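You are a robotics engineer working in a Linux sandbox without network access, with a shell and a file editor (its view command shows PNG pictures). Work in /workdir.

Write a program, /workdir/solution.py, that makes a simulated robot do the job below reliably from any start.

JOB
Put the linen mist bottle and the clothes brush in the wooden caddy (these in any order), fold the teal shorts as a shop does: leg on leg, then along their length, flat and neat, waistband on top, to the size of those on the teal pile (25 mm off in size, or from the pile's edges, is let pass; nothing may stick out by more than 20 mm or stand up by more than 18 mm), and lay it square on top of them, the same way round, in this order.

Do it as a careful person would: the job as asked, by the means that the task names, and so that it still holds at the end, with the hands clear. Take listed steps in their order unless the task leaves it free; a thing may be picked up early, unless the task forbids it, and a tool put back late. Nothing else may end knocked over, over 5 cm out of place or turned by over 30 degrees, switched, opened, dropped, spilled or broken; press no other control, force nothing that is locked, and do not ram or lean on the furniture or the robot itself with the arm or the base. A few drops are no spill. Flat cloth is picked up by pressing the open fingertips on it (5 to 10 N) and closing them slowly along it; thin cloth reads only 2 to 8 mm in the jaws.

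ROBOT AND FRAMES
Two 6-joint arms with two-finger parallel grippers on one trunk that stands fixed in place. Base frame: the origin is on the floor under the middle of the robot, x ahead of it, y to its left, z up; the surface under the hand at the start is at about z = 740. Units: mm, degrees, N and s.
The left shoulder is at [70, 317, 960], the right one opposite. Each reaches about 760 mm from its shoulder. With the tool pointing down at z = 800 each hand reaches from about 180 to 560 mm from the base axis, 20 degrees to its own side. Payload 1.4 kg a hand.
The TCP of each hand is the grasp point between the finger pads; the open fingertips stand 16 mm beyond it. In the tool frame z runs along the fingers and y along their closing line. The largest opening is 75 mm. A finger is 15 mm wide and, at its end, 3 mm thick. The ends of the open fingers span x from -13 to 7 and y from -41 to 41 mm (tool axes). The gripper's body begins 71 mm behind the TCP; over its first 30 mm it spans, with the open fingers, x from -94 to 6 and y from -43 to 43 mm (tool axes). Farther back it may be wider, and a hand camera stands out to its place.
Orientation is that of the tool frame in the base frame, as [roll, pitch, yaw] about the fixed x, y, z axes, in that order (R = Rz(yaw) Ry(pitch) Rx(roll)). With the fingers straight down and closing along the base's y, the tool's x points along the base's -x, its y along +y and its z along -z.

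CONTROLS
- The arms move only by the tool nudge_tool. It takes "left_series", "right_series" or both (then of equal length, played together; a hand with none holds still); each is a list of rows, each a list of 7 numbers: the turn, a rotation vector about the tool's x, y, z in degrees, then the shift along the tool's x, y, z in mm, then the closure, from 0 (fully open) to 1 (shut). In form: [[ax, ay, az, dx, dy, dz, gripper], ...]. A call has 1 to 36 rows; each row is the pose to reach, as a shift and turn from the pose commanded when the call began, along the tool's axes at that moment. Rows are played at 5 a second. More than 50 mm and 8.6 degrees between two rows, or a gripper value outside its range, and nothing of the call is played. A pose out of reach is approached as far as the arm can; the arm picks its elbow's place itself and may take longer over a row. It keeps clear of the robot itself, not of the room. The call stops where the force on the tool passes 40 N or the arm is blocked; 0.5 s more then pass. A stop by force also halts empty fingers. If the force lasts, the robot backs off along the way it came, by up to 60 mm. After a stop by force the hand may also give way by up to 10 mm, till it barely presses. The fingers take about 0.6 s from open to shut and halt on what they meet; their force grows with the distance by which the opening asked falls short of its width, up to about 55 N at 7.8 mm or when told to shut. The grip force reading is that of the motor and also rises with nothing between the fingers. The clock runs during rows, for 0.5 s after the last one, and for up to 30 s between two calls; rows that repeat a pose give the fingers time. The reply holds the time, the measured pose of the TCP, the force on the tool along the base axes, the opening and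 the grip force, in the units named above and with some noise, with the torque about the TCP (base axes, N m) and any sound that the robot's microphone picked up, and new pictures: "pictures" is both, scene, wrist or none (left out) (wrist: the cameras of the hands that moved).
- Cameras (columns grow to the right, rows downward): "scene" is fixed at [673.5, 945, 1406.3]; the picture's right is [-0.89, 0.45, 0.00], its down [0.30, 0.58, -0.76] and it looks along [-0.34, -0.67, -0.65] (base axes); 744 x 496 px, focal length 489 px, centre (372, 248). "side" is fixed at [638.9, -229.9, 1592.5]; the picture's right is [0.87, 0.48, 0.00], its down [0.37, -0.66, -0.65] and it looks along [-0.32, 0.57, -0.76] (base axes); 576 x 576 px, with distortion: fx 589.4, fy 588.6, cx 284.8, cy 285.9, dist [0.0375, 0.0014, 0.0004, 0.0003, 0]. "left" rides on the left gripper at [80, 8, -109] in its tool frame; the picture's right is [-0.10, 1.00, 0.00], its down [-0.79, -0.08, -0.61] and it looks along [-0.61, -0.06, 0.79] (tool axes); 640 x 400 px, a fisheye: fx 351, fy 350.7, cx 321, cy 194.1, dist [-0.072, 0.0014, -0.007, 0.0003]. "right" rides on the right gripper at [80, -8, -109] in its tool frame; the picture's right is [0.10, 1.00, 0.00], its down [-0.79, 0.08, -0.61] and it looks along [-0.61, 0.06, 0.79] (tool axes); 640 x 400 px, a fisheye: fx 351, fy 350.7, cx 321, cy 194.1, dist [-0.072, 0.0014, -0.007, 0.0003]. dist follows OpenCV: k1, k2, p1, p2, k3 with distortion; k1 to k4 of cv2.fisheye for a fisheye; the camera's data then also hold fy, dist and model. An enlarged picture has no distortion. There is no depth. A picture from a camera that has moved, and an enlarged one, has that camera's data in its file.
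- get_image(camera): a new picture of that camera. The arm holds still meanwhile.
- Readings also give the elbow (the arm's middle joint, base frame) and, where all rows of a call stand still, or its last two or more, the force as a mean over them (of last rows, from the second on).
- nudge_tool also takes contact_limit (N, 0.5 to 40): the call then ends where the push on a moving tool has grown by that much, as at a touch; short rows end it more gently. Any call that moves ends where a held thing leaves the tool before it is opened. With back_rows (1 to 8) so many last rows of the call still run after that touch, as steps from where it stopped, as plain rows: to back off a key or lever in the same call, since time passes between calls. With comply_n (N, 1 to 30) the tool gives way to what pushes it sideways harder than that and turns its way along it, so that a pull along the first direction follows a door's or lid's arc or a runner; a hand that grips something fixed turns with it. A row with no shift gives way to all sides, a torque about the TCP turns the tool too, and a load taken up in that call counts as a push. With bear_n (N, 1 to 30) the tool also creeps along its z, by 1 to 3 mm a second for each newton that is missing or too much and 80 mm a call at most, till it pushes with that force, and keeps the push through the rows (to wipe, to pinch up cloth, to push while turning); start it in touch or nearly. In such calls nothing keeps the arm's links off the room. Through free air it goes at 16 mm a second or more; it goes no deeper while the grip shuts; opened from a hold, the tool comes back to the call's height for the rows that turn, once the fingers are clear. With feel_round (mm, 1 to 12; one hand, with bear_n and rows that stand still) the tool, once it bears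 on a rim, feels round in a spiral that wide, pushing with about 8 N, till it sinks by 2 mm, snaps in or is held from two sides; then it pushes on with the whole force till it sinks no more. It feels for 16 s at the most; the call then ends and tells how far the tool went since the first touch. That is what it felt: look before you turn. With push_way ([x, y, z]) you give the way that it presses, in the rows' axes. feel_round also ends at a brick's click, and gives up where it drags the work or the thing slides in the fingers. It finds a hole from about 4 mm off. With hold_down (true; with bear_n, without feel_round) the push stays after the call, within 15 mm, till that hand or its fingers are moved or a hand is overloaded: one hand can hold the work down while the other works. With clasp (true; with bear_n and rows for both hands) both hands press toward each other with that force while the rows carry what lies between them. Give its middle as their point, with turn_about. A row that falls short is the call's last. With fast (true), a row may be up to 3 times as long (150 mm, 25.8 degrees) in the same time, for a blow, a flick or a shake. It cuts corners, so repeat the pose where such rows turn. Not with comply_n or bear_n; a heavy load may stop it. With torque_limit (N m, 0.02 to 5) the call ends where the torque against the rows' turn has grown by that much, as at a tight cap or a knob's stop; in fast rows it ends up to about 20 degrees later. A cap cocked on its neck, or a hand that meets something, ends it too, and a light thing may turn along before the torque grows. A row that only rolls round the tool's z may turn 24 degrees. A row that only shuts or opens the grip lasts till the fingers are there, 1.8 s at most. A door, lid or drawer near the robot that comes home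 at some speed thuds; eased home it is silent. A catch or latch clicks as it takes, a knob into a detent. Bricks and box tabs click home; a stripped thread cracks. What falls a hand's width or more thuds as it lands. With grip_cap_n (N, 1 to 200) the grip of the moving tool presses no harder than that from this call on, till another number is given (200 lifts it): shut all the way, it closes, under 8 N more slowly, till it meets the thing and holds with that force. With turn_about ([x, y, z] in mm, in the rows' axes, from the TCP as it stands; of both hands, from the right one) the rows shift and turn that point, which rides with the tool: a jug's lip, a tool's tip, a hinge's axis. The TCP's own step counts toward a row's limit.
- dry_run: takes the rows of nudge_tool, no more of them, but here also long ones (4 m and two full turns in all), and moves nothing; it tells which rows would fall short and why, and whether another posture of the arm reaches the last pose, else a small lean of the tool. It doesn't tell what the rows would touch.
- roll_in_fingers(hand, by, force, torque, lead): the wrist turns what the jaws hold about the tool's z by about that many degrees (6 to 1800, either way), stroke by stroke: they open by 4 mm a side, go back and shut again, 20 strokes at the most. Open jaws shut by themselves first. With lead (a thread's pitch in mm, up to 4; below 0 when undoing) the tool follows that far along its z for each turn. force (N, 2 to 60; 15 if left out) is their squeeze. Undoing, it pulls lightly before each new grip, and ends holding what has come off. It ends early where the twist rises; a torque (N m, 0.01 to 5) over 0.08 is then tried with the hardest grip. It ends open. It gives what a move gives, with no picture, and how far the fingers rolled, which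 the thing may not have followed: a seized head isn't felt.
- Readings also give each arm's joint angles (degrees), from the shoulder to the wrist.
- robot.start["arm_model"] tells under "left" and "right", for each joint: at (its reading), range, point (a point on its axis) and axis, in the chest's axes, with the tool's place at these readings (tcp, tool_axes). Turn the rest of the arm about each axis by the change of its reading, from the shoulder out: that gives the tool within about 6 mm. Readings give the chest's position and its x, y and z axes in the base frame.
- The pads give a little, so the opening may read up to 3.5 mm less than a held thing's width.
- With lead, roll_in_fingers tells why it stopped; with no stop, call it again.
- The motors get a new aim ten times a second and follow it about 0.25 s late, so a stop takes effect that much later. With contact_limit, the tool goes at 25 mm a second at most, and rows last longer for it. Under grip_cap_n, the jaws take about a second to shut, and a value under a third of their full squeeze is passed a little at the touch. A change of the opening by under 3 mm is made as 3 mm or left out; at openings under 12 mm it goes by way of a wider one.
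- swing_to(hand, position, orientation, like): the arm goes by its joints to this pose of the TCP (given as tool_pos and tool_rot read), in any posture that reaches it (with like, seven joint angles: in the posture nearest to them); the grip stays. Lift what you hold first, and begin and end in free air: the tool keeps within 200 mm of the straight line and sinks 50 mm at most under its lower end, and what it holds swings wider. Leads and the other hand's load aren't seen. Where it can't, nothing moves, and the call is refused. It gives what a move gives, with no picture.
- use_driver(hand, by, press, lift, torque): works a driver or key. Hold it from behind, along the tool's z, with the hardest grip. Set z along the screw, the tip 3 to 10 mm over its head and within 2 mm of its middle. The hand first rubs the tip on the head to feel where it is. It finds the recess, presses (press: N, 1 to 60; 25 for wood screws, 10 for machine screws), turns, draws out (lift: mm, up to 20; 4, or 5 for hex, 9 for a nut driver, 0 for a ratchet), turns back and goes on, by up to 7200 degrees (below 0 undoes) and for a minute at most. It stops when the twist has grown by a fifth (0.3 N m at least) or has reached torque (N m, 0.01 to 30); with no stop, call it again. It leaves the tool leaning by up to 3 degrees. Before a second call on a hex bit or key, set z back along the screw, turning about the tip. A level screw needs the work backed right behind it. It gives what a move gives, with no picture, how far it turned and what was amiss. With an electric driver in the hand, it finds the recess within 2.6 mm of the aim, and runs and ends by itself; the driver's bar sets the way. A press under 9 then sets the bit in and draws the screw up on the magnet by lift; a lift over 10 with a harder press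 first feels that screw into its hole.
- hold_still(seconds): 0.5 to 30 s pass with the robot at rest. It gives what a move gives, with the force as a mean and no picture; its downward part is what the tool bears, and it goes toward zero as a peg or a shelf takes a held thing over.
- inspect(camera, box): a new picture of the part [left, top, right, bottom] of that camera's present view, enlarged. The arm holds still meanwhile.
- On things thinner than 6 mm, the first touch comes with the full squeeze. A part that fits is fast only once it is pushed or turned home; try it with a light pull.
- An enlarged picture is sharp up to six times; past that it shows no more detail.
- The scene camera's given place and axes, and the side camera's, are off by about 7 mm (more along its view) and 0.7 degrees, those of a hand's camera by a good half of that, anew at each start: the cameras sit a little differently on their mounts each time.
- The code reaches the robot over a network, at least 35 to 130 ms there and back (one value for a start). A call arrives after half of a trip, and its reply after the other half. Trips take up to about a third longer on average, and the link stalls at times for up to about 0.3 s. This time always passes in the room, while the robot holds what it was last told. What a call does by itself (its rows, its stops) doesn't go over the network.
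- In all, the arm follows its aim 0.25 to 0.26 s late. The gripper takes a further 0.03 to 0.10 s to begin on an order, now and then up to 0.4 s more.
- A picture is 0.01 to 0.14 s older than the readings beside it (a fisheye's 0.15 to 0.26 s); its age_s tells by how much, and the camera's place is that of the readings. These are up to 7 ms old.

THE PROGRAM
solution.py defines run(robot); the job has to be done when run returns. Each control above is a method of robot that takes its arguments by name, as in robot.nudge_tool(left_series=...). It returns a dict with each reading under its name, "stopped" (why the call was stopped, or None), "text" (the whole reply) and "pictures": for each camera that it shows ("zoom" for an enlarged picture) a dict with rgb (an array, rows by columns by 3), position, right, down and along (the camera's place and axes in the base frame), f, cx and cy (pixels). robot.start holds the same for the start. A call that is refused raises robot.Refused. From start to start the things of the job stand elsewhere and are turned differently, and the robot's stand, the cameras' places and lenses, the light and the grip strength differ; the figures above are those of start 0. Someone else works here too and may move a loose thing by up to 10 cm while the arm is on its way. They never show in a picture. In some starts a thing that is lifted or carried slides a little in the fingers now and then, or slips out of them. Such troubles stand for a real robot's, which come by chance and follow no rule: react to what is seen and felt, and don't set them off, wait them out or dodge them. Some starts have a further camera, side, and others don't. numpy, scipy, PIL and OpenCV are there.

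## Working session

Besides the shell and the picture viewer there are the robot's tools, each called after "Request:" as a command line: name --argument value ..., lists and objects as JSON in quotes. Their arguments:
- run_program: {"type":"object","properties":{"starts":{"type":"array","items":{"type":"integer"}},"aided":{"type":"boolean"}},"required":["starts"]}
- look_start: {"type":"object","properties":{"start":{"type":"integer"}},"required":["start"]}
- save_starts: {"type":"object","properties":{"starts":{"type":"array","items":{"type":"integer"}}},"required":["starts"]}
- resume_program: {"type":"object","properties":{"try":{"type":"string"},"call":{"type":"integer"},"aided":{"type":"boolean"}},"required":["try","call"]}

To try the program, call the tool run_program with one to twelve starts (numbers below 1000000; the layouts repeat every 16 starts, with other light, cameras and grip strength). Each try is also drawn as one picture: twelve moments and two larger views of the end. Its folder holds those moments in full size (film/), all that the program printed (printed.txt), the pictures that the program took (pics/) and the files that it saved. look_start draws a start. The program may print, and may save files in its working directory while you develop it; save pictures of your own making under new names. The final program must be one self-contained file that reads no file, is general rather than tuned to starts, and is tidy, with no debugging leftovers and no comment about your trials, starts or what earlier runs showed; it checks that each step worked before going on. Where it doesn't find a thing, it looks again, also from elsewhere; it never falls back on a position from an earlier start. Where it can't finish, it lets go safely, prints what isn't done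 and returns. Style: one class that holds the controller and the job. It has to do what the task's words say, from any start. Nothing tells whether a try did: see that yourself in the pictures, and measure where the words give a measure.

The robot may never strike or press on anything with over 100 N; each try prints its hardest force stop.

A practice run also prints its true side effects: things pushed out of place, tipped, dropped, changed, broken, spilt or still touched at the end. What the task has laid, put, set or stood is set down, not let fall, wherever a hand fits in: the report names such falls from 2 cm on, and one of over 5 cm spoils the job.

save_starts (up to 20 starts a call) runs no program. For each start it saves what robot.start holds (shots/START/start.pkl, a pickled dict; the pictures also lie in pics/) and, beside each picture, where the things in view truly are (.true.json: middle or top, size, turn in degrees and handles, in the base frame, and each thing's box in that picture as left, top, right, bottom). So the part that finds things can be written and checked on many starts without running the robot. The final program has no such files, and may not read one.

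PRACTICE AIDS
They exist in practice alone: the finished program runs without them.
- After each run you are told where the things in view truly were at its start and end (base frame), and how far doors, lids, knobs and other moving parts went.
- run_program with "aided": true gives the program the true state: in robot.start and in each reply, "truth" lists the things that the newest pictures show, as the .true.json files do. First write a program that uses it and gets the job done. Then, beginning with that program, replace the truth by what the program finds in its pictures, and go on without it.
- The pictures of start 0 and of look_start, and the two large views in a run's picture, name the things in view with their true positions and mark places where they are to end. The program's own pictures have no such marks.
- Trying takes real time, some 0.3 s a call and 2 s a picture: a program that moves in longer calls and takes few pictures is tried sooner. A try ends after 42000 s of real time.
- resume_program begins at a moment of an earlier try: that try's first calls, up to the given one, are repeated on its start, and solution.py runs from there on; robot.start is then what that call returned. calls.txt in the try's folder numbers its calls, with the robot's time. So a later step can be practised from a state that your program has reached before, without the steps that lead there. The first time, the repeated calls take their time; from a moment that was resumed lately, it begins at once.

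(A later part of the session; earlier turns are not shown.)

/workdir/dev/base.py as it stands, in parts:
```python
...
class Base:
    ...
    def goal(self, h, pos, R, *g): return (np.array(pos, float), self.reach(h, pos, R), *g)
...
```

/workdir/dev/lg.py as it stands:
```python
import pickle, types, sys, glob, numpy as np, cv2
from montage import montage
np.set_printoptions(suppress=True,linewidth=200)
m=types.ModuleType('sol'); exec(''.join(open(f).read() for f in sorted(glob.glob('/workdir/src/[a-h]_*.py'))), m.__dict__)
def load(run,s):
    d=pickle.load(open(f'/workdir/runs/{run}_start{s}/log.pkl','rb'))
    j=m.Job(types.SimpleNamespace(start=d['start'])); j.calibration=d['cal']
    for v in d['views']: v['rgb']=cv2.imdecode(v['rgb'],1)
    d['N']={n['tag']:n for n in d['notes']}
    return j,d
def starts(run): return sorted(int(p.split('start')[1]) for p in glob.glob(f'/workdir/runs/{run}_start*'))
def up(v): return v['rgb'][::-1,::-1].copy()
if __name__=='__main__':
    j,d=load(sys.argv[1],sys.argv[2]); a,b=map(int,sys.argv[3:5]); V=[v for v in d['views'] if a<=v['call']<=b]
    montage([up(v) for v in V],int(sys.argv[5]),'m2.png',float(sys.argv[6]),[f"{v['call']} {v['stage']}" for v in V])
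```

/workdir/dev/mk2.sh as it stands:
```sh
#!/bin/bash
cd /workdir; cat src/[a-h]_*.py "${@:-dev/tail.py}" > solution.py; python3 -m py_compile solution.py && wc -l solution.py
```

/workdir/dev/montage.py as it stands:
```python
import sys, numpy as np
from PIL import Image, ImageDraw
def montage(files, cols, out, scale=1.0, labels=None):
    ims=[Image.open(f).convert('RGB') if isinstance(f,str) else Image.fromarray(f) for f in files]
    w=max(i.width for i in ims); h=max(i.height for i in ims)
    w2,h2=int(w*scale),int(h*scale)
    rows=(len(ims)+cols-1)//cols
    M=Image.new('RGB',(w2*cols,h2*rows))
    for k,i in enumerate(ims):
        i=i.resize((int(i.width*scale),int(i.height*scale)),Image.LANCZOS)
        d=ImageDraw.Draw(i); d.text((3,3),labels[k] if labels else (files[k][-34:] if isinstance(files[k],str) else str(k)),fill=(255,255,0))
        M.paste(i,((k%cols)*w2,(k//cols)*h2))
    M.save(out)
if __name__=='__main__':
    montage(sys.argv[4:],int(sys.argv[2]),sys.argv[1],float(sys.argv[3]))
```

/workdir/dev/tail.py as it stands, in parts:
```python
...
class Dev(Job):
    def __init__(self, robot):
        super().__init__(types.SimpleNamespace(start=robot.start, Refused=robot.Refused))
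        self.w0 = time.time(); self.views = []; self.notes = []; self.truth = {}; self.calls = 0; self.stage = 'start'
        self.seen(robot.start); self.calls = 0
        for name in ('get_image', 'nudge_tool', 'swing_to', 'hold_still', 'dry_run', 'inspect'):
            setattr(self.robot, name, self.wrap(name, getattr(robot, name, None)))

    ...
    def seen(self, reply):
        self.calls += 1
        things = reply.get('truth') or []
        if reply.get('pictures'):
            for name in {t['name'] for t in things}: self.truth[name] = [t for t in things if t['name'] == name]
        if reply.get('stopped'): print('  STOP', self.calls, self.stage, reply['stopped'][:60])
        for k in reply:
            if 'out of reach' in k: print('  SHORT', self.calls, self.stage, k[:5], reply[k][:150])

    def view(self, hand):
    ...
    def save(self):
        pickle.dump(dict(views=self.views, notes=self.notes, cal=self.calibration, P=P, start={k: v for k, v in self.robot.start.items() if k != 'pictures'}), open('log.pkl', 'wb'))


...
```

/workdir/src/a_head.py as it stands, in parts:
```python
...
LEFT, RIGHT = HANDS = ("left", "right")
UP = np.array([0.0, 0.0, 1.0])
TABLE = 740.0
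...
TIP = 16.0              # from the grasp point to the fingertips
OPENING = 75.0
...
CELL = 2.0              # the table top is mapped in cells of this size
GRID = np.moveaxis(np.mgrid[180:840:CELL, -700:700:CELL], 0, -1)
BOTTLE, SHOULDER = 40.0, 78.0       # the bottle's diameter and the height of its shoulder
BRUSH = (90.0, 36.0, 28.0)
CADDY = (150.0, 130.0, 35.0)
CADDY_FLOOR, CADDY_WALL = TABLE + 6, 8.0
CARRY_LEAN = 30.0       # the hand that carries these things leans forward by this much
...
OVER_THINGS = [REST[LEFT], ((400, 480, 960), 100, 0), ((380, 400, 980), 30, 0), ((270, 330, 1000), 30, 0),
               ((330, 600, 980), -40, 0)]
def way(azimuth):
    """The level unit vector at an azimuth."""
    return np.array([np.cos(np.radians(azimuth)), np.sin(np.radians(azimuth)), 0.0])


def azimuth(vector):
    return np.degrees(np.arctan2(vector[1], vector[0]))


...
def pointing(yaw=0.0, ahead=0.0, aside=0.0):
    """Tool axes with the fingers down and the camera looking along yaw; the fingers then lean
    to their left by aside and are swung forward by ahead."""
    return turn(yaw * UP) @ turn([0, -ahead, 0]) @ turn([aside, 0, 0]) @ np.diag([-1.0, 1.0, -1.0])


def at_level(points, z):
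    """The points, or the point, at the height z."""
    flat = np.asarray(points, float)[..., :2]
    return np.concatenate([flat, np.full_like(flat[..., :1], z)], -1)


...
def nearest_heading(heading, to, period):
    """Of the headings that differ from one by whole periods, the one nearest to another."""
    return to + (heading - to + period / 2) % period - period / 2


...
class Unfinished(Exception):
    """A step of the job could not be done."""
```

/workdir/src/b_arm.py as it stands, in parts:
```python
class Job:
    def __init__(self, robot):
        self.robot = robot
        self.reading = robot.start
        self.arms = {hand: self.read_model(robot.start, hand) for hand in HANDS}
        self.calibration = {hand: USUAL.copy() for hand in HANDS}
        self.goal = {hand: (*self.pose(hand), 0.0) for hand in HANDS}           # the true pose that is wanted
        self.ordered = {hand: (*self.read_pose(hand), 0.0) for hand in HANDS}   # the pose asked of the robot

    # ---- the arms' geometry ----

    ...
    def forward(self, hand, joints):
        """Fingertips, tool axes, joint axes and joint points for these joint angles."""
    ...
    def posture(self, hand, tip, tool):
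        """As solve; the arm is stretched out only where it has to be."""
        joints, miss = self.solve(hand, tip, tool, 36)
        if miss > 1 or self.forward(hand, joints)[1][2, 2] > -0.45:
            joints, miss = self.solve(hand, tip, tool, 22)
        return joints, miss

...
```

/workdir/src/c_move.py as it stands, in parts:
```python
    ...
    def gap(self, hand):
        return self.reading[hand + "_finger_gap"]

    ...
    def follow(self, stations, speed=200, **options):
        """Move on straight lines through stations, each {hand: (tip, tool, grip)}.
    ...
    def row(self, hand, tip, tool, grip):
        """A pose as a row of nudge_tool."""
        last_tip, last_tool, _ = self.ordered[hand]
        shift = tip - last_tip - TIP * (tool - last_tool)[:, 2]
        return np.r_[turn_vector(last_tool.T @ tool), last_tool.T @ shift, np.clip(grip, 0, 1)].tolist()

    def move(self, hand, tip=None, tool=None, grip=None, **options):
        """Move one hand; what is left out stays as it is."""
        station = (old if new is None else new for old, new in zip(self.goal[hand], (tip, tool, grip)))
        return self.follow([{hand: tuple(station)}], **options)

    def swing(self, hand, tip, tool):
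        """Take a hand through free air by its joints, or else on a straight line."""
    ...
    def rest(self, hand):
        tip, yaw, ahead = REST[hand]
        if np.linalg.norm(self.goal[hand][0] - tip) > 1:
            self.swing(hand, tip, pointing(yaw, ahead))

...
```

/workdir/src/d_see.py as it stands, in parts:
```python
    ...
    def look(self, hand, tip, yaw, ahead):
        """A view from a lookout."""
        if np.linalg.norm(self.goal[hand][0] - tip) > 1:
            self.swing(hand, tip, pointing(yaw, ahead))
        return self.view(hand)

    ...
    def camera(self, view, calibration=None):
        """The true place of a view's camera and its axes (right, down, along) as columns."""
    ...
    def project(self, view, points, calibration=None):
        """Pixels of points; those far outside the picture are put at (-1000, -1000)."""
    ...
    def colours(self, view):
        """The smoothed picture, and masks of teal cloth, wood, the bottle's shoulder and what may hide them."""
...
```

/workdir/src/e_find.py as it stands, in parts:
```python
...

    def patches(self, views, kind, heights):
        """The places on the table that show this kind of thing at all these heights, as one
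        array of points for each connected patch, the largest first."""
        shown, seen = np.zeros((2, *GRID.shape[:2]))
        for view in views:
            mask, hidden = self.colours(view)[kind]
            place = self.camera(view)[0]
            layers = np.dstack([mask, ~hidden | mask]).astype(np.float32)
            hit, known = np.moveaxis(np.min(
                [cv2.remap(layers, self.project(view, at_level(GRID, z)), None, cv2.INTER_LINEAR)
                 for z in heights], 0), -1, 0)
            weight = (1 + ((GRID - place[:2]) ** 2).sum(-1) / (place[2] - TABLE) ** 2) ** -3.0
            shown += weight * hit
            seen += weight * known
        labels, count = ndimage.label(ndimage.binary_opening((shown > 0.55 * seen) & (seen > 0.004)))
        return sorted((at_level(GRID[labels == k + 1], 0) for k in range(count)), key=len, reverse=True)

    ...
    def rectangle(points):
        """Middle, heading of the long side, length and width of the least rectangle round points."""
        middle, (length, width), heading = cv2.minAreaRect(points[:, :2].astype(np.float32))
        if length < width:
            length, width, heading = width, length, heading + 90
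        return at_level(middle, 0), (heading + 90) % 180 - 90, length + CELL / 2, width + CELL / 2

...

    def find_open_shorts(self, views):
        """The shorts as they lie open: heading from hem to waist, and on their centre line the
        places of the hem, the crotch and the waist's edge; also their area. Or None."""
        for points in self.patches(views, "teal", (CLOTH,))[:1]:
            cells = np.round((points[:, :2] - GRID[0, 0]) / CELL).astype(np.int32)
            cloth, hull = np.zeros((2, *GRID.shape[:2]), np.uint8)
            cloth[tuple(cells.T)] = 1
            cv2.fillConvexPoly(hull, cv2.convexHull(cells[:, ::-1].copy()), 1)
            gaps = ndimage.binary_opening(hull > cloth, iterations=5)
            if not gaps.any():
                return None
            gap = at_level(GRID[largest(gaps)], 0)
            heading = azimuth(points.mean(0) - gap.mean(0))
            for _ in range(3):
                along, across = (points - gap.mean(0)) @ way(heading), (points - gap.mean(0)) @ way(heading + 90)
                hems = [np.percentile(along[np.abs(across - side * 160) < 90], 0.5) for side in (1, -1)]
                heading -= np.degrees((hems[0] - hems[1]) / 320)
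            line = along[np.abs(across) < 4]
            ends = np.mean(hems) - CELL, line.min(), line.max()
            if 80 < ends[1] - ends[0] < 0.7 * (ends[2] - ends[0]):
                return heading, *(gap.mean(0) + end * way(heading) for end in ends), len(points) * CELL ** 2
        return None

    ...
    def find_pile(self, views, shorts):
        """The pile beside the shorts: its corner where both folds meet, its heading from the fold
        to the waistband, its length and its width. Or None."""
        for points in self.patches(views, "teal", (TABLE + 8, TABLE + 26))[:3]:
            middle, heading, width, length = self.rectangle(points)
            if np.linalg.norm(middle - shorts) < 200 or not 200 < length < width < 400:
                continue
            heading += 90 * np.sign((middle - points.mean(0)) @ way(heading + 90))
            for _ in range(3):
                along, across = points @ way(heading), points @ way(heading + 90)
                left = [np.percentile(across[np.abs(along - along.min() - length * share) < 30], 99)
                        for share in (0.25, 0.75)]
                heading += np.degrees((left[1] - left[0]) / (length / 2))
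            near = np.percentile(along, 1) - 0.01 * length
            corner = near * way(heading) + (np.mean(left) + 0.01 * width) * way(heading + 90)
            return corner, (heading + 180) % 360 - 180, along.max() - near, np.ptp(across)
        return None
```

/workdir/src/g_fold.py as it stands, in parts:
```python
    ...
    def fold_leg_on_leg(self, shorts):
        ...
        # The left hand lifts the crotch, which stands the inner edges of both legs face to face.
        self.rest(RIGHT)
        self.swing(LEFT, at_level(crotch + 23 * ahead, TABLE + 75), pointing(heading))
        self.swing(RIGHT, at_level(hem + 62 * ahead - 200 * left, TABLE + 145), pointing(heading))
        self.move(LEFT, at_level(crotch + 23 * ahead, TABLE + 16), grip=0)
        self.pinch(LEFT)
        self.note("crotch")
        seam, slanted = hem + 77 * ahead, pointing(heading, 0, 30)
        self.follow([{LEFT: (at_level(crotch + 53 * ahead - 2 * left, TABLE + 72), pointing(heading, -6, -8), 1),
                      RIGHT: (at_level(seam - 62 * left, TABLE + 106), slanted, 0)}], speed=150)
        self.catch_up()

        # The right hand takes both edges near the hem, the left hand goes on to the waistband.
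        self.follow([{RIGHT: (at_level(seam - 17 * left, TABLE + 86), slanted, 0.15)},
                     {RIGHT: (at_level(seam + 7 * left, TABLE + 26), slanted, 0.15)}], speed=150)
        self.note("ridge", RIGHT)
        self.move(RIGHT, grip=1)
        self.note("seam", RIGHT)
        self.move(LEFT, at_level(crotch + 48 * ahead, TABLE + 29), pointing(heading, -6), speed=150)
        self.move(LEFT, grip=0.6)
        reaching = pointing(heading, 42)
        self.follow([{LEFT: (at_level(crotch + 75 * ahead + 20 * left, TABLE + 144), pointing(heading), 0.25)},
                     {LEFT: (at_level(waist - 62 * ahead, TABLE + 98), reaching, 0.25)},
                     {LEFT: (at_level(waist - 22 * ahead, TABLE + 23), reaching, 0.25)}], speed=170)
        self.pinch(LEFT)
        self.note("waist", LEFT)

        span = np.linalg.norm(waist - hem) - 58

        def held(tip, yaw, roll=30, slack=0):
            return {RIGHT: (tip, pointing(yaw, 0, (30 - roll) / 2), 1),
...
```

View /workdir/dev/m2.png

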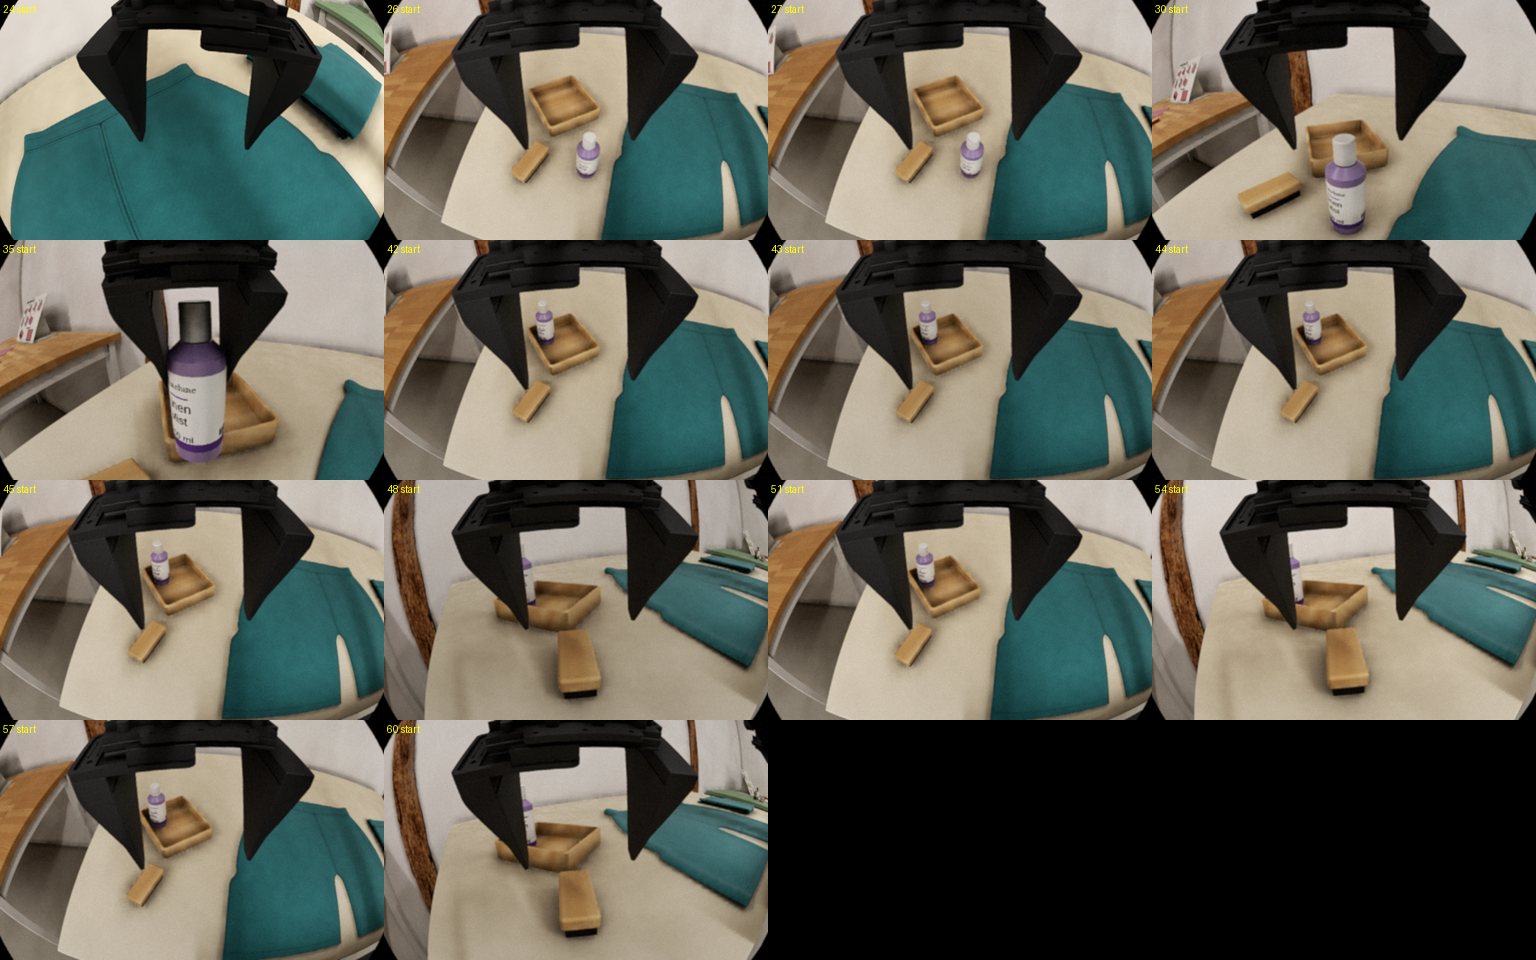

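```bash
cd /workdir; cat > dev/x1.py <<'E'


def run(robot):
    import re
    j = Job(robot); j.rest(RIGHT); j.rest(LEFT); A = lambda *a: np.array(a, float)
    j.swing(LEFT, (560, 130, 860), pointing(0, 20)); j.swing(RIGHT, (280, -60, 860), pointing(0, 0, 30))
    def dry(*stations):
        s = {h + '_series': [j.row(h, *j.forward(h, j.posture(h, *st[h])[0])[:2], 0.5) for st in stations] for h in HANDS}
        return robot.dry_run(**s)['text']
    first = True
    for rl, rr, rx in ((0, 30, 766), (0, 40, 766), (0, 30, 826), (-15, 30, 766), (15, 30, 766)):
        R = (A(293, 107, rx), pointing(0, rl, rr)); out = []
        for z, ahead, aside in ((769, -6, 0), (812, -6, -8), (812, -3, 0), (812, 0, -20), (812, -6, -20), (850, 0, 0), (884, 0, 0)):
            T = pointing(0, ahead, aside); lo, hi = 380, 500
            while hi - lo > 4:
                x = (lo + hi) / 2
                t = dry({RIGHT: R, LEFT: (A(540, 130, z), pointing(0, 10, aside))}, {RIGHT: R, LEFT: (A(500, 100, z), T)}, {RIGHT: R, LEFT: (A(x, 100, z), T)})
                if 'other arm' in t:
                    lo = x
                    if first: print(t[:500]); first = False
                else: hi = x
            out.append(round(hi))
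        print((rl, rr, rx), out)
E
dev/mk2.sh dev/x1.py
```

```text
847 solution.py
```

Request:
run_program --starts '[9]' --aided true

```text
start 9: the program ran to its end; ended at 27 s after 179 calls; force stops 0; side effects: none; picture: runs/033_start9/film.png
truly, at the start (base frame, mm): linen mist bottle middle [380.0, 464.0, 799.0], turned -88.0 degrees; wooden caddy top [541.0, 495.0, 746.0], turned -97.0 degrees; clothes brush middle [281.0, 529.0, 754.0], turned -15.0 degrees; teal shorts middle [458.0, 100.0, 743.0], its own corners (two of the hem, then the upper outer ends) [[220.0, 417.0, 746.0], [220.0, -217.0, 746.0], [700.0, -98.0, 747.0], [699.0, 295.0, 751.0]], the middle of its top edge [700.0, 100.0, 742.0], 100% lying open; wooden caddy middle [541.0, 495.0, 757.0], turned -97.0 degrees
truly, at the end (base frame, mm): linen mist bottle middle [380.0, 464.0, 799.0], turned -88.0 degrees; wooden caddy top [541.0, 495.0, 746.0], turned -97.0 degrees; clothes brush middle [281.0, 529.0, 754.0], turned -15.0 degrees; teal shorts middle [458.0, 100.0, 743.0], its own corners (two of the hem, then the upper outer ends) [[220.0, 417.0, 746.0], [220.0, -217.0, 746.0], [700.0, -98.0, 747.0], [699.0, 295.0, 751.0]], the middle of its top edge [700.0, 100.0, 742.0], 100% lying open; folded teal shorts middle [457.0, -409.0, 764.0], turned -78.0 degrees; folded teal shorts middle [455.0, -415.0, 748.0], turned -81.0 degrees; wooden caddy middle [541.0, 495.0, 757.0], turned -97.0 degrees
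left hand would fall short: row 3 (row 3: the arm would meet the other arm; short by 40.0 mm and 3.0 degrees; another posture of the arm reaches the last pose)
(0, 30, 766) [384, 384, 474, 384, 384, 421, 425]
(0, 40, 766) [384, 384, 384, 384, 384, 418, 421]
(0, 30, 826) [384, 384, 384, 384, 384, 485, 485]
(-15, 30, 766) [459, 444, 455, 466, 455, 470, 474]
(15, 30, 766) [384, 384, 418, 384, 384, 384, 384]
```

```bash
cd /workdir; cat > dev/x1.py <<'E'


def run(robot):
    import re
    j = Job(robot); j.rest(RIGHT); j.rest(LEFT); A = lambda *a: np.array(a, float)
    j.swing(LEFT, (560, 130, 860), pointing(0, 20)); j.swing(RIGHT, (280, -60, 860), pointing(0, 0, 30))
    def dry(*stations):
        s = {h + '_series': [j.row(h, *j.forward(h, j.posture(h, *st[h])[0])[:2], 0.5) for st in stations] for h in HANDS}
        return robot.dry_run(**s)['text']
    why = set()
    for rl, rr, rx in ((0, 30, 766), (0, 40, 766), (0, 30, 826), (10, 30, 766), (10, 30, 826)):
        R = (A(293, 107, rx), pointing(0, rl, rr)); out = []
        for z, ahead, aside in ((769, -6, 0), (769, -6, -12), (812, -6, -8), (812, -3, 0), (812, -6, -20), (850, 0, 0), (850, 0, -20)):
            T = pointing(0, ahead, aside); o = ''
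            for x in range(410, 491, 10):
                t = dry({RIGHT: (A(293, 40, rx + 30), R[1]), LEFT: (A(540, 130, z), pointing(0, 10, aside))}, {RIGHT: R, LEFT: (A(540, 130, z), pointing(0, 10, aside))}, {RIGHT: R, LEFT: (A(x, 100, z), T)})
                o += 'X' if 'other arm' in t else 'o' if 'short' in t and 'row 3' in t else '.'
                if o[-1] == 'o': why.add(re.sub(r'[\d.]+ ', '', t)[:150])
            out.append(o)
        print((rl, rr, rx), *out)
    print(why)
E
dev/mk2.sh dev/x1.py
```

```text
845 solution.py
```

Request:
run_program --starts '[9]' --aided true

```text
start 9: the program ran to its end; ended at 44 s after 319 calls; force stops 0; side effects: none; picture: runs/034_start9/film.png
truly, at the start (base frame, mm): linen mist bottle middle [380.0, 464.0, 799.0], turned -88.0 degrees; wooden caddy top [541.0, 495.0, 746.0], turned -97.0 degrees; clothes brush middle [281.0, 529.0, 754.0], turned -15.0 degrees; teal shorts middle [458.0, 100.0, 743.0], its own corners (two of the hem, then the upper outer ends) [[220.0, 417.0, 746.0], [220.0, -217.0, 746.0], [700.0, -98.0, 747.0], [699.0, 295.0, 751.0]], the middle of its top edge [700.0, 100.0, 742.0], 100% lying open; wooden caddy middle [541.0, 495.0, 757.0], turned -97.0 degrees
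truly, at the end (base frame, mm): linen mist bottle middle [380.0, 464.0, 799.0], turned -88.0 degrees; wooden caddy top [541.0, 495.0, 746.0], turned -97.0 degrees; clothes brush middle [281.0, 529.0, 754.0], turned -15.0 degrees; teal shorts middle [458.0, 100.0, 743.0], its own corners (two of the hem, then the upper outer ends) [[220.0, 417.0, 746.0], [220.0, -217.0, 746.0], [700.0, -98.0, 747.0], [699.0, 295.0, 751.0]], the middle of its top edge [700.0, 100.0, 742.0], 100% lying open; folded teal shorts middle [457.0, -409.0, 764.0], turned -78.0 degrees; folded teal shorts middle [455.0, -415.0, 748.0], turned -81.0 degrees; wooden caddy middle [541.0, 495.0, 757.0], turned -97.0 degrees
(0, 30, 766) ......... ......... ......... X.XXXX... ......... X........ XX.......
(0, 40, 766) ......... ......... ......... ......... ......... X........ .........
(0, 30, 826) ......... ......... ......... ......... ......... .....XXX. .........
(10, 30, 766) ......... ......... ......... XXXX..... ......... .X....... .........
(10, 30, 826) ......... ......... ......... ......... ......... ......... .........
set()
```

```bash
cd /workdir; python3 - <<'E'
s=open('src/e_find.py').read()
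a=s.index('    def patches('); b=s.index('    def find_open_shorts(')
s=s[:a]+'''    def evidence(self, views, kind, heights):
        """For each cell of the table: 1 where the views show this kind of thing at all these
        heights, -1 where they show something else, 0 where it is hidden."""
        balance, seen = np.zeros((2, *GRID.shape[:2]))
        for view in views:
            mask, hidden = self.colours(view)[kind]
            place = self.camera(view)[0]
            layers = np.dstack([mask, ~mask & ~hidden]).astype(np.float32)
            levels = np.array([cv2.remap(layers, self.project(view, at_level(GRID, z)), None, cv2.INTER_LINEAR)
                               for z in heights])
            hit, miss = levels[..., 0].min(0), levels[..., 1].max(0)
            weight = (1 + ((GRID - place[:2]) ** 2).sum(-1) / (place[2] - TABLE) ** 2) ** -3.0
            balance += weight * (hit - miss)
            seen += weight * (hit + miss)
        return (balance / np.maximum(seen, 0.002)).astype(np.float32)

    def teal_patches(self, views, heights):
        """The points of each connected patch of teal, the largest first."""
        labels, count = ndimage.label(ndimage.binary_opening(self.evidence(views, "teal", heights) > 0.1))
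        return sorted((at_level(GRID[labels == k + 1], 0) for k in range(count)), key=len, reverse=True)

    @staticmethod
    def find_shape(evidence, length, width=None, least=1.3):
        """Middle and heading of the block, or without a width of the disc, that fits the evidence
        best. A perfect fit scores 2; None if none reaches the least score."""
        half = int(0.4 * length) + 8
        cells = np.moveaxis(np.mgrid[-half:half + 1, -half:half + 1], 0, -1) * CELL
        found = None
        for heading in range(-90, 90, 3 if width else 180):
            along, across = np.abs(cells @ way(heading)[:2]), np.abs(cells @ way(heading + 90)[:2])
            beyond = np.maximum(along - length / 2, across - width / 2) if width else np.hypot(along, across) - length / 2
            inside = np.clip(-beyond / 6, 0, 1)
            ring = np.clip(1 - np.abs(beyond - 6) / 6, 0, 1)
            scores = cv2.filter2D(evidence, -1, inside / inside.sum() - ring / ring.sum(), borderType=cv2.BORDER_CONSTANT)
            if scores.max() > least:
                least, found = scores.max(), (at_level(GRID[np.unravel_index(scores.argmax(), scores.shape)], 0), heading)
        return found

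    def find_brush(self, views):
        return self.find_shape(self.evidence(views, "wood", (TABLE + BRUSH[2] - 10, TABLE + BRUSH[2] - 1)), *BRUSH[:2])

    def find_caddy(self, views):
        return self.find_shape(self.evidence(views, "wood", (TABLE + 2, TABLE + CADDY[2])), *CADDY[:2], least=0.9)

    def find_bottle(self, views):
        return self.find_shape(self.evidence(views, "bottle", (TABLE + SHOULDER - 5, TABLE + SHOULDER + 7)), BOTTLE)

'''+s[b:]
s=s.replace('self.patches(views, "teal", ','self.teal_patches(views, ')
s=s.replace('''            middle, heading, width, length = self.rectangle(points)
            if np.linalg.norm(middle - shorts) < 200 or not 200 < length < width < 400:
                continue
            heading += 90 * np.sign((middle - points.mean(0)) @ way(heading + 90))
''','''            middle, sides, heading = cv2.minAreaRect(points[:, :2].astype(np.float32))
            middle, (length, width), heading = at_level(middle, 0), sorted(sides), heading + 90 * (sides[0] < sides[1])
            if np.linalg.norm(middle - shorts) < 200 or not 200 < length < width < 400:
                continue
            heading += 90 * np.sign((middle - points.mean(0)) @ way(heading + 90))
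''')
open('src/e_find.py','w').write(s)
E
cd dev; cat > t8.py <<'E'
from lg import *
import time
TR={9:((380,464),(281,529,-15),(541,495,-7)),12:((367,458),(363,571,-24),(535,533,34))}
for s in (9,12):
    j,d=load('032',s); t=time.time()
    for v in d['views'][11:23]:
        o=''
        for f,tr in zip((j.find_bottle,j.find_brush,j.find_caddy),TR[s]):
            p=f([v]); o+=' '+(str(np.r_[p[0][:2]-tr[:2],p[1]-tr[-1]][:len(tr)].astype(int)) if p else 'None').ljust(16)
        print(v['call'],v['read'][0].round(),o)
    print(time.time()-t)
E
python3 t8.py
```

```text
26 [ 261.  471. 1001.]  [2 2]            [ 7  3 -3]       [ 3 -3 -2]      
27 [ 261.  471. 1001.]  [2 2]            [ 7  3 -3]       [ 3 -1  1]      
30 [358. 444. 858.]  [0 4]            None             [-7 -1 -2]      
35 [471. 463. 837.]  None             [293 -89  18]    [-1 -5 -2]      
42 [256. 459. 995.]  [204  44]        [5 3 0]          [ 1 -3 -2]      
43 [256. 459. 995.]  [204  44]        [5 3 0]          [ 1 -3 -2]      
44 [256. 459. 995.]  [206  46]        [7 3 0]          [ 3 -3 -2]      
45 [256. 459. 995.]  [206  46]        [5 3 0]          [ 1 -3 -2]      
48 [257. 527. 808.]  None             [ 1  1 -3]       None            
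53 [411. 480. 785.]  None             None             [-17   1   1]   
60 [257. 458. 996.]  [204  46]        None             [-1 -1 -2]      
62 [395. 467. 955.]  [196  46]        None             [ 3  1 -2]      
20.69645667076111
26 [ 260.  471. 1001.]  [-3 -4]          [-3 -5  0]       [-5 -5 -1]      
27 [ 260.  471. 1001.]  [-3 -4]          [-3 -5  0]       [-7 -5 -1]      
30 [337. 450. 876.]  [-9 -6]          [-11 -13  -3]    [-29 -17  -1]   
35 [438. 519. 855.]  None             None             [-11  -3  -1]   
42 [ 257.  480. 1000.]  [183 112]        [-3 -5  0]       [-5 -5 -1]      
43 [ 257.  480. 1000.]  None             [-3 -3  0]       [-7 -5 -1]      
44 [ 257.  480. 1000.]  None             [-3 -3  0]       [-7 -3 -1]      
45 [ 257.  480. 1000.]  None             [-3 -3  0]       [-7 -3 -1]      
48 [327. 593. 820.]  None             [-11   5  -3]    [-39   3   2]   
51 [ 259.  482. 1000.]  None             [-7 -1  0]       [-9 -1  2]      
54 [323. 597. 820.]  None             [-9  3  0]       [-41   3   2]   
57 [ 259.  481. 1000.]  None             [-7 -3  0]       [-11  -1   2]   
20.043567895889282
```

```bash
cd /workdir; python3 - <<'E'
s=open('src/e_find.py').read()
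s=s.replace('''        return self.find_shape(self.evidence(views, "wood", (TABLE + BRUSH[2] - 10, TABLE + BRUSH[2] - 1)), *BRUSH[:2])
''','''        """The brush where it lies outside the caddy; inside, its wood does not stand out."""
        evidence = self.evidence(views, "wood", (TABLE + BRUSH[2] - 10, TABLE + BRUSH[2] - 1))
        evidence[self.in_caddy(at_level(GRID, 0))] = -1
        return self.find_shape(evidence, *BRUSH[:2], least=1.2)
''')
s=s.replace("TABLE + SHOULDER + 7)), BOTTLE)","TABLE + SHOULDER + 9)), BOTTLE)").replace("width=None, least=1.3","width=None, least=0.9").replace(", *CADDY[:2], least=0.9)",", *CADDY[:2])")
open('src/e_find.py','w').write(s)
s=open('src/b_arm.py').read()
s=s.replace("# the pose asked of the robot\n","# the pose asked of the robot\n        self.caddy = None                                                       # middle and heading, as last seen\n")
open('src/b_arm.py','w').write(s)
s=open('src/g_fold.py').read()
s=s.replace("pointing(heading, -6, -8)","pointing(heading, -6, -10)").replace("TABLE + 29), pointing(heading, -6), speed=150","TABLE + 29), pointing(heading, -6, -14), speed=150")
s=s.replace("""        self.follow([{LEFT: (at_level(crotch + 75 * ahead + 20 * left, TABLE + 144), pointing(heading), 0.25)},
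""","""        self.follow([{LEFT: (at_level(crotch + 60 * ahead + 8 * left, TABLE + 85), pointing(heading, -6, -18), 0.6)},
                     {LEFT: (at_level(crotch + 130 * ahead + 15 * left, TABLE + 115), pointing(heading, 0, -15), 0.25)},
""")
open('src/g_fold.py','w').write(s)
s=open('dev/tail.py').read()
s=s.replace("reply[k][:150])\n","reply[k][:150]); assert 'other arm' not in reply[k] and 'body' not in reply[k]\n        if 'left_tool_pos' in reply: self.trail.append((self.calls, {k: v for k, v in reply.items() if k not in ('pictures', 'truth', 'text', 'arm_model')}))\n")
s=s.replace("self.views = [];","self.views = []; self.trail = [];").replace("dict(views=self.views,","dict(views=self.views, trail=self.trail,")
open('dev/tail.py','w').write(s)
E
cat > src/f_things.py <<'E'

    # ---- the bottle and the brush ----

    def seek(self, find):
        """Look for a thing from one lookout after the other. Returns what find does."""
        views = []
        for lookout in OVER_THINGS:
            views.append(self.look(LEFT, *lookout))
            found = find(views[-1:]) or len(views) > 1 and find(views)
            if found:
                return found
        return None

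    def seek_caddy(self):
        self.caddy = self.seek(self.find_caddy)
        if not self.caddy:
            raise Unfinished("the caddy was not found")

    def in_caddy(self, points):
        middle, heading = self.caddy
        return ((np.abs((points - middle) @ way(heading)) < CADDY[0] / 2)
                & (np.abs((points - middle) @ way(heading + 90)) < CADDY[1] / 2))

    def bearing(self, point):
        """The azimuth at which the left arm reaches for a point."""
        return azimuth(point - self.arms[LEFT]["points"][0])

    def room_for(self, thing):
        """Where in the caddy a thing goes, and the heading of the hand that puts it there: the
        bottle in a far corner, the brush along the other side."""
        middle, heading = self.caddy
        yaw = nearest_heading(heading, self.bearing(middle), 90)
        along, across = np.array(CADDY[:2])[::1 if round((yaw - heading) / 90) % 2 == 0 else -1] / 2 - CADDY_WALL
        if thing == "bottle":
            place = middle + (along - BOTTLE / 2 - 10) * way(yaw) + (across - BOTTLE / 2 - 10) * way(yaw + 90)
            return place, self.bearing(place)
        return middle - (along - BRUSH[0] / 2 - 13) * way(yaw) - (across - BRUSH[1] / 2 - 16) * way(yaw + 90), yaw

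    def pick_up(self, thing, found, find, height, width):
        """Take hold of a thing at this height if a last look from close by shows it still there.
        Tells whether it is held."""
        middle, heading = found
        yaw = self.bearing(middle) if thing == "bottle" else nearest_heading(heading, self.bearing(middle) - 20, 180)
        tool = pointing(yaw, CARRY_LEAN)
        tip = at_level(middle, height) + TIP * tool[:, 2]
        self.swing(LEFT, at_level(tip - 80 * tool[:, 2], TABLE + 190), tool)
        self.move(LEFT, tip - 80 * tool[:, 2], grip=0)
        again = find([self.view(LEFT)])
        if again and np.linalg.norm(again[0] - middle) < 20 and self.move(LEFT, tip, speed=100):
            self.move(LEFT, grip=1, grip_cap_n=30)
            if abs(self.gap(LEFT) - width) < 7:
                return True
        self.let_go(0)
        return False

    def let_go(self, grip):
        """Open the left hand this far and draw it back and up."""
        self.move(LEFT, grip=grip, grip_cap_n=200)
        self.move(LEFT, self.goal[LEFT][0] - 90 * self.goal[LEFT][1][:, 2])
        self.move(LEFT, at_level(self.goal[LEFT][0], TABLE + 190), grip=0)

    def set_down(self, thing, height, width):
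        """Carry the held thing to its room in the caddy and set it down. Tells whether it was
        held all the way."""
        def over(lift, back=0):
            place, yaw = self.room_for(thing)
            tool = pointing(yaw, CARRY_LEAN)
            return [{LEFT: (at_level(place - back * way(yaw), height + lift) + TIP * tool[:, 2], tool, 1)}]

        def held():
            return self.gap(LEFT) > width - 10

        clear, floor = CADDY[2] + 14, CADDY_FLOOR - TABLE
        self.move(LEFT, self.goal[LEFT][0] + clear * UP, speed=120)
        if held() and self.follow(over(clear, 140), speed=150):
            again = self.find_caddy([self.view(LEFT)])
            if not again or np.linalg.norm(again[0] - self.caddy[0]) > 22:
                self.move(LEFT, at_level(self.goal[LEFT][0], TABLE + 220))
                self.seek_caddy()
                self.follow(over(180, 140) + over(clear, 140), speed=150)
        if held() and self.follow(over(clear), speed=120) and self.follow(over(floor + 10), speed=50):
            self.follow(over(floor - 5), speed=25, contact_limit=8)
        arrived = held()
        self.let_go(1 - (width + 12) / OPENING)
        return arrived

    def stow(self, thing, find, height, width):
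        """Put a thing in the caddy; it is held at this height, where it has this width."""
        put = False
        for _ in range(6):
            self.seek_caddy()
            found = self.seek(find)
            if self.in_caddy(found[0]) if found else put:
                return
            if not found:
                break
            put = self.pick_up(thing, found, find, height, width) and self.set_down(thing, height, width)
        raise Unfinished(f"the {thing} is not in the caddy")
E
dev/mk2.sh; cd dev; python3 fake.py | tail -1; python3 - <<'E'
from lg import *
j,d=load('032',12)
for v in d['views'][11:23]:
    j.caddy=(np.array([530,529,0.]),34); print(v['call'],j.find_bottle([v]),j.find_brush([v]))
E
```

```text
891 solution.py
3.799286101
26 (array([364., 454.,   0.]), -90) (array([360., 566.,   0.]), -24)
27 (array([362., 454.,   0.]), -90) (array([360., 566.,   0.]), -24)
30 (array([356., 452.,   0.]), -90) (array([352., 558.,   0.]), -27)
35 (array([518., 540.,   0.]), -90) None
42 (array([548., 570.,   0.]), -90) (array([360., 566.,   0.]), -24)
43 (array([548., 572.,   0.]), -90) (array([360., 568.,   0.]), -24)
44 (array([548., 572.,   0.]), -90) (array([360., 568.,   0.]), -24)
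45 (array([548., 572.,   0.]), -90) (array([360., 568.,   0.]), -24)
48 None (array([352., 576.,   0.]), -27)
51 (array([546., 576.,   0.]), -90) (array([356., 570.,   0.]), -24)
54 None (array([354., 574.,   0.]), -24)
57 (array([544., 576.,   0.]), -90) (array([356., 568.,   0.]), -24)
```

Request:
run_program --starts '[0,1,2,4,7,9,12,14]' --aided true

```text
start 0: the program ran to its end; ended at 248 s after 185 calls; force stops 0; side effects: none; picture: runs/035_start0/film.png
truly, at the start (base frame, mm): linen mist bottle middle [353.0, 447.0, 799.0], turned -89.0 degrees; wooden caddy top [592.0, 499.0, 746.0], turned -76.0 degrees; clothes brush middle [378.0, 565.0, 754.0], turned -31.0 degrees; teal shorts middle [458.0, 100.0, 743.0], its own corners (two of the hem, then the upper outer ends) [[220.0, 417.0, 746.0], [220.0, -217.0, 746.0], [700.0, -98.0, 747.0], [699.0, 295.0, 751.0]], the middle of its top edge [700.0, 100.0, 742.0], 100% lying open
truly, at the end (base frame, mm): linen mist bottle middle [610.0, 529.0, 805.0], turned -91.0 degrees; wooden caddy top [592.0, 499.0, 746.0], turned -76.0 degrees; clothes brush middle [582.0, 475.0, 760.0], turned 16.0 degrees; teal shorts middle [543.0, -392.0, 767.0], its own corners (two of the hem, then the upper outer ends) [[394.0, -294.0, 743.0], [417.0, -526.0, 741.0], [737.0, -546.0, 743.0], [699.0, -184.0, 763.0]], the middle of its top edge [747.0, -348.0, 750.0], 57% lying open; folded teal shorts middle [550.0, -412.0, 764.0], turned -106.0 degrees; folded teal shorts middle [550.0, -413.0, 748.0], turned -103.0 degrees; wooden caddy middle [592.0, 499.0, 757.0], turned -76.0 degrees

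start 1: the program ran to its end; ended at 98 s after 82 calls; force stops 0; side effects: shorts brush is still touched; picture: runs/035_start1/film.png
truly, at the start (base frame, mm): linen mist bottle middle [310.0, 467.0, 799.0], turned -114.0 degrees; wooden caddy top [531.0, 526.0, 746.0], turned -54.0 degrees; clothes brush middle [329.0, 539.0, 754.0], turned -16.0 degrees; teal shorts middle [458.0, 100.0, 743.0], its own corners (two of the hem, then the upper outer ends) [[220.0, 417.0, 746.0], [220.0, -217.0, 746.0], [700.0, -98.0, 747.0], [699.0, 295.0, 751.0]], the middle of its top edge [700.0, 100.0, 742.0], 100% lying open; wooden caddy middle [531.0, 526.0, 757.0], turned -54.0 degrees
truly, at the end (base frame, mm): linen mist bottle middle [550.0, 574.0, 805.0], turned -118.0 degrees; wooden caddy top [541.0, 532.0, 746.0], turned -53.0 degrees; clothes brush middle [288.0, 427.0, 825.0], turned 9.0 degrees; teal shorts middle [458.0, 100.0, 743.0], its own corners (two of the hem, then the upper outer ends) [[220.0, 417.0, 746.0], [220.0, -217.0, 746.0], [700.0, -98.0, 747.0], [699.0, 295.0, 751.0]], the middle of its top edge [700.0, 100.0, 742.0], 100% lying open; wooden caddy middle [541.0, 532.0, 757.0], turned -53.0 degrees; folded teal shorts middle [463.0, -418.0, 764.0], turned -80.0 degrees; folded teal shorts middle [460.0, -425.0, 748.0], turned -83.0 degrees
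CRASH

start 2: the program ran to its end; ended at 27 s after 31 calls; force stops 0; side effects: none; picture: runs/035_start2/film.png
truly, at the start (base frame, mm): linen mist bottle middle [288.0, 453.0, 799.0], turned -79.0 degrees; wooden caddy top [581.0, 505.0, 746.0], turned -92.0 degrees; clothes brush middle [392.0, 534.0, 754.0], turned 22.0 degrees; teal shorts middle [458.0, 100.0, 743.0], its own corners (two of the hem, then the upper outer ends) [[220.0, 417.0, 746.0], [220.0, -217.0, 746.0], [700.0, -98.0, 747.0], [699.0, 295.0, 751.0]], the middle of its top edge [700.0, 100.0, 742.0], 100% lying open; wooden caddy middle [581.0, 505.0, 757.0], turned -92.0 degrees
truly, at the end (base frame, mm): linen mist bottle middle [288.0, 453.0, 799.0], turned -79.0 degrees; wooden caddy top [581.0, 505.0, 746.0], turned -92.0 degrees; clothes brush middle [392.0, 534.0, 754.0], turned 22.0 degrees; teal shorts middle [458.0, 100.0, 743.0], its own corners (two of the hem, then the upper outer ends) [[220.0, 417.0, 746.0], [220.0, -217.0, 746.0], [700.0, -98.0, 747.0], [699.0, 295.0, 751.0]], the middle of its top edge [700.0, 100.0, 742.0], 100% lying open; folded teal shorts middle [405.0, -412.0, 764.0], turned -84.0 degrees; folded teal shorts middle [399.0, -423.0, 748.0], turned -87.0 degrees; wooden caddy middle [581.0, 505.0, 757.0], turned -92.0 degrees
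CRASH

start 4: the program ran to its end; ended at 79 s after 90 calls; force stops 0; side effects: none; picture: runs/035_start4/film.png
truly, at the start (base frame, mm): linen mist bottle middle [400.0, 465.0, 799.0], turned -82.0 degrees; wooden caddy top [556.0, 512.0, 746.0], turned -114.0 degrees; clothes brush middle [377.0, 578.0, 754.0], turned 20.0 degrees; teal shorts middle [458.0, 100.0, 743.0], its own corners (two of the hem, then the upper outer ends) [[220.0, 417.0, 746.0], [220.0, -217.0, 746.0], [700.0, -98.0, 747.0], [699.0, 295.0, 751.0]], the middle of its top edge [700.0, 100.0, 742.0], 100% lying open; wooden caddy middle [556.0, 512.0, 757.0], turned -114.0 degrees
truly, at the end (base frame, mm): linen mist bottle middle [400.0, 465.0, 799.0], turned -82.0 degrees; wooden caddy top [556.0, 512.0, 746.0], turned -114.0 degrees; clothes brush middle [377.0, 578.0, 754.0], turned 20.0 degrees; teal shorts middle [458.0, 100.0, 743.0], its own corners (two of the hem, then the upper outer ends) [[220.0, 417.0, 746.0], [220.0, -217.0, 746.0], [700.0, -98.0, 747.0], [699.0, 295.0, 751.0]], the middle of its top edge [700.0, 100.0, 742.0], 100% lying open; wooden caddy middle [556.0, 512.0, 757.0], turned -114.0 degrees; folded teal shorts middle [560.0, -382.0, 764.0], turned -76.0 degrees; folded teal shorts middle [556.0, -387.0, 748.0], turned -78.0 degrees
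CRASH

start 7: the program ran to its end; ended at 138 s after 121 calls; force stops 0; side effects: none; picture: runs/035_start7/film.png
truly, at the start (base frame, mm): linen mist bottle middle [301.0, 455.0, 799.0], turned -109.0 degrees; wooden caddy top [526.0, 516.0, 746.0], turned -63.0 degrees; clothes brush middle [266.0, 544.0, 754.0], turned -46.0 degrees; teal shorts middle [458.0, 100.0, 743.0], its own corners (two of the hem, then the upper outer ends) [[220.0, 417.0, 746.0], [220.0, -217.0, 746.0], [700.0, -98.0, 747.0], [699.0, 295.0, 751.0]], the middle of its top edge [700.0, 100.0, 742.0], 100% lying open; wooden caddy middle [526.0, 516.0, 757.0], turned -63.0 degrees
truly, at the end (base frame, mm): linen mist bottle middle [571.0, 569.0, 805.0], turned -110.0 degrees; wooden caddy top [558.0, 521.0, 746.0], turned -60.0 degrees; clothes brush middle [612.0, 509.0, 777.0], turned 15.0 degrees; teal shorts middle [458.0, 100.0, 743.0], its own corners (two of the hem, then the upper outer ends) [[220.0, 417.0, 746.0], [220.0, -217.0, 746.0], [700.0, -98.0, 747.0], [699.0, 295.0, 751.0]], the middle of its top edge [700.0, 100.0, 742.0], 100% lying open; wooden caddy middle [558.0, 521.0, 757.0], turned -60.0 degrees; folded teal shorts middle [429.0, -401.0, 764.0], turned -99.0 degrees; folded teal shorts middle [423.0, -404.0, 748.0], turned -102.0 degrees
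CRASH

start 9: the program ran to its end; ended at 122 s after 102 calls; force stops 0; side effects: shorts teal is still touched; picture: runs/035_start9/film.png
truly, at the start (base frame, mm): linen mist bottle middle [380.0, 464.0, 799.0], turned -88.0 degrees; wooden caddy top [541.0, 495.0, 746.0], turned -97.0 degrees; clothes brush middle [281.0, 529.0, 754.0], turned -15.0 degrees; teal shorts middle [458.0, 100.0, 743.0], its own corners (two of the hem, then the upper outer ends) [[220.0, 417.0, 746.0], [220.0, -217.0, 746.0], [700.0, -98.0, 747.0], [699.0, 295.0, 751.0]], the middle of its top edge [700.0, 100.0, 742.0], 100% lying open; wooden caddy middle [541.0, 495.0, 757.0], turned -97.0 degrees
truly, at the end (base frame, mm): linen mist bottle middle [580.0, 517.0, 805.0], turned -92.0 degrees; wooden caddy top [541.0, 495.0, 746.0], turned -97.0 degrees; clothes brush middle [525.0, 473.0, 760.0], turned -9.0 degrees; teal shorts middle [473.0, 104.0, 751.0], its own corners (two of the hem, then the upper outer ends) [[219.0, 340.0, 743.0], [214.0, -130.0, 742.0], [704.0, -69.0, 745.0], [709.0, 271.0, 749.0]], the middle of its top edge [720.0, 107.0, 795.0], 85% lying open; wooden caddy middle [541.0, 495.0, 757.0], turned -97.0 degrees
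CRASH

start 12: the program ran to its end; ended at 91 s after 79 calls; force stops 0; side effects: shorts brush is still touched; picture: runs/035_start12/film.png
truly, at the start (base frame, mm): linen mist bottle middle [367.0, 458.0, 799.0], turned -115.0 degrees; wooden caddy top [535.0, 533.0, 746.0], turned -56.0 degrees; clothes brush middle [363.0, 571.0, 754.0], turned -24.0 degrees; teal shorts middle [458.0, 100.0, 743.0], its own corners (two of the hem, then the upper outer ends) [[220.0, 417.0, 746.0], [220.0, -217.0, 746.0], [700.0, -98.0, 747.0], [699.0, 295.0, 751.0]], the middle of its top edge [700.0, 100.0, 742.0], 100% lying open; wooden caddy middle [535.0, 533.0, 757.0], turned -56.0 degrees
truly, at the end (base frame, mm): linen mist bottle middle [564.0, 583.0, 805.0], turned -113.0 degrees; wooden caddy top [553.0, 543.0, 746.0], turned -56.0 degrees; clothes brush middle [305.0, 429.0, 822.0], turned 8.0 degrees; teal shorts middle [458.0, 100.0, 743.0], its own corners (two of the hem, then the upper outer ends) [[220.0, 417.0, 746.0], [220.0, -217.0, 746.0], [700.0, -98.0, 747.0], [699.0, 295.0, 751.0]], the middle of its top edge [700.0, 100.0, 742.0], 100% lying open; wooden caddy middle [553.0, 543.0, 757.0], turned -56.0 degrees; folded teal shorts middle [528.0, -382.0, 764.0], turned -83.0 degrees; folded teal shorts middle [523.0, -391.0, 748.0], turned -86.0 degrees
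CRASH

start 14: the program ran to its end; ended at 76 s after 72 calls; force stops 0; side effects: shorts brush was dropped, not set down; clothes brush was let fall 70 cm into its place; picture: runs/035_start14/film.png
truly, at the start (base frame, mm): linen mist bottle middle [365.0, 466.0, 799.0], turned -116.0 degrees; wooden caddy top [563.0, 515.0, 746.0], turned -88.0 degrees; clothes brush middle [352.0, 582.0, 754.0], turned 23.0 degrees; teal shorts middle [458.0, 100.0, 743.0], its own corners (two of the hem, then the upper outer ends) [[220.0, 417.0, 746.0], [220.0, -217.0, 746.0], [700.0, -98.0, 747.0], [699.0, 295.0, 751.0]], the middle of its top edge [700.0, 100.0, 742.0], 100% lying open; wooden caddy middle [563.0, 515.0, 757.0], turned -88.0 degrees
truly, at the end (base frame, mm): linen mist bottle middle [597.0, 541.0, 805.0], turned -121.0 degrees; wooden caddy top [563.0, 515.0, 746.0], turned -88.0 degrees; clothes brush middle [-30.0, 169.0, 64.0], turned 24.0 degrees; teal shorts middle [458.0, 100.0, 742.0], its own corners (two of the hem, then the upper outer ends) [[220.0, 417.0, 746.0], [220.0, -217.0, 746.0], [700.0, -99.0, 746.0], [699.0, 295.0, 750.0]], the middle of its top edge [700.0, 100.0, 742.0], 100% lying open; wooden caddy middle [563.0, 515.0, 757.0], turned -88.0 degrees; folded teal shorts middle [564.0, -398.0, 764.0], turned -108.0 degrees; folded teal shorts middle [564.0, -397.0, 748.0], turned -110.0 degrees
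CRASH
```

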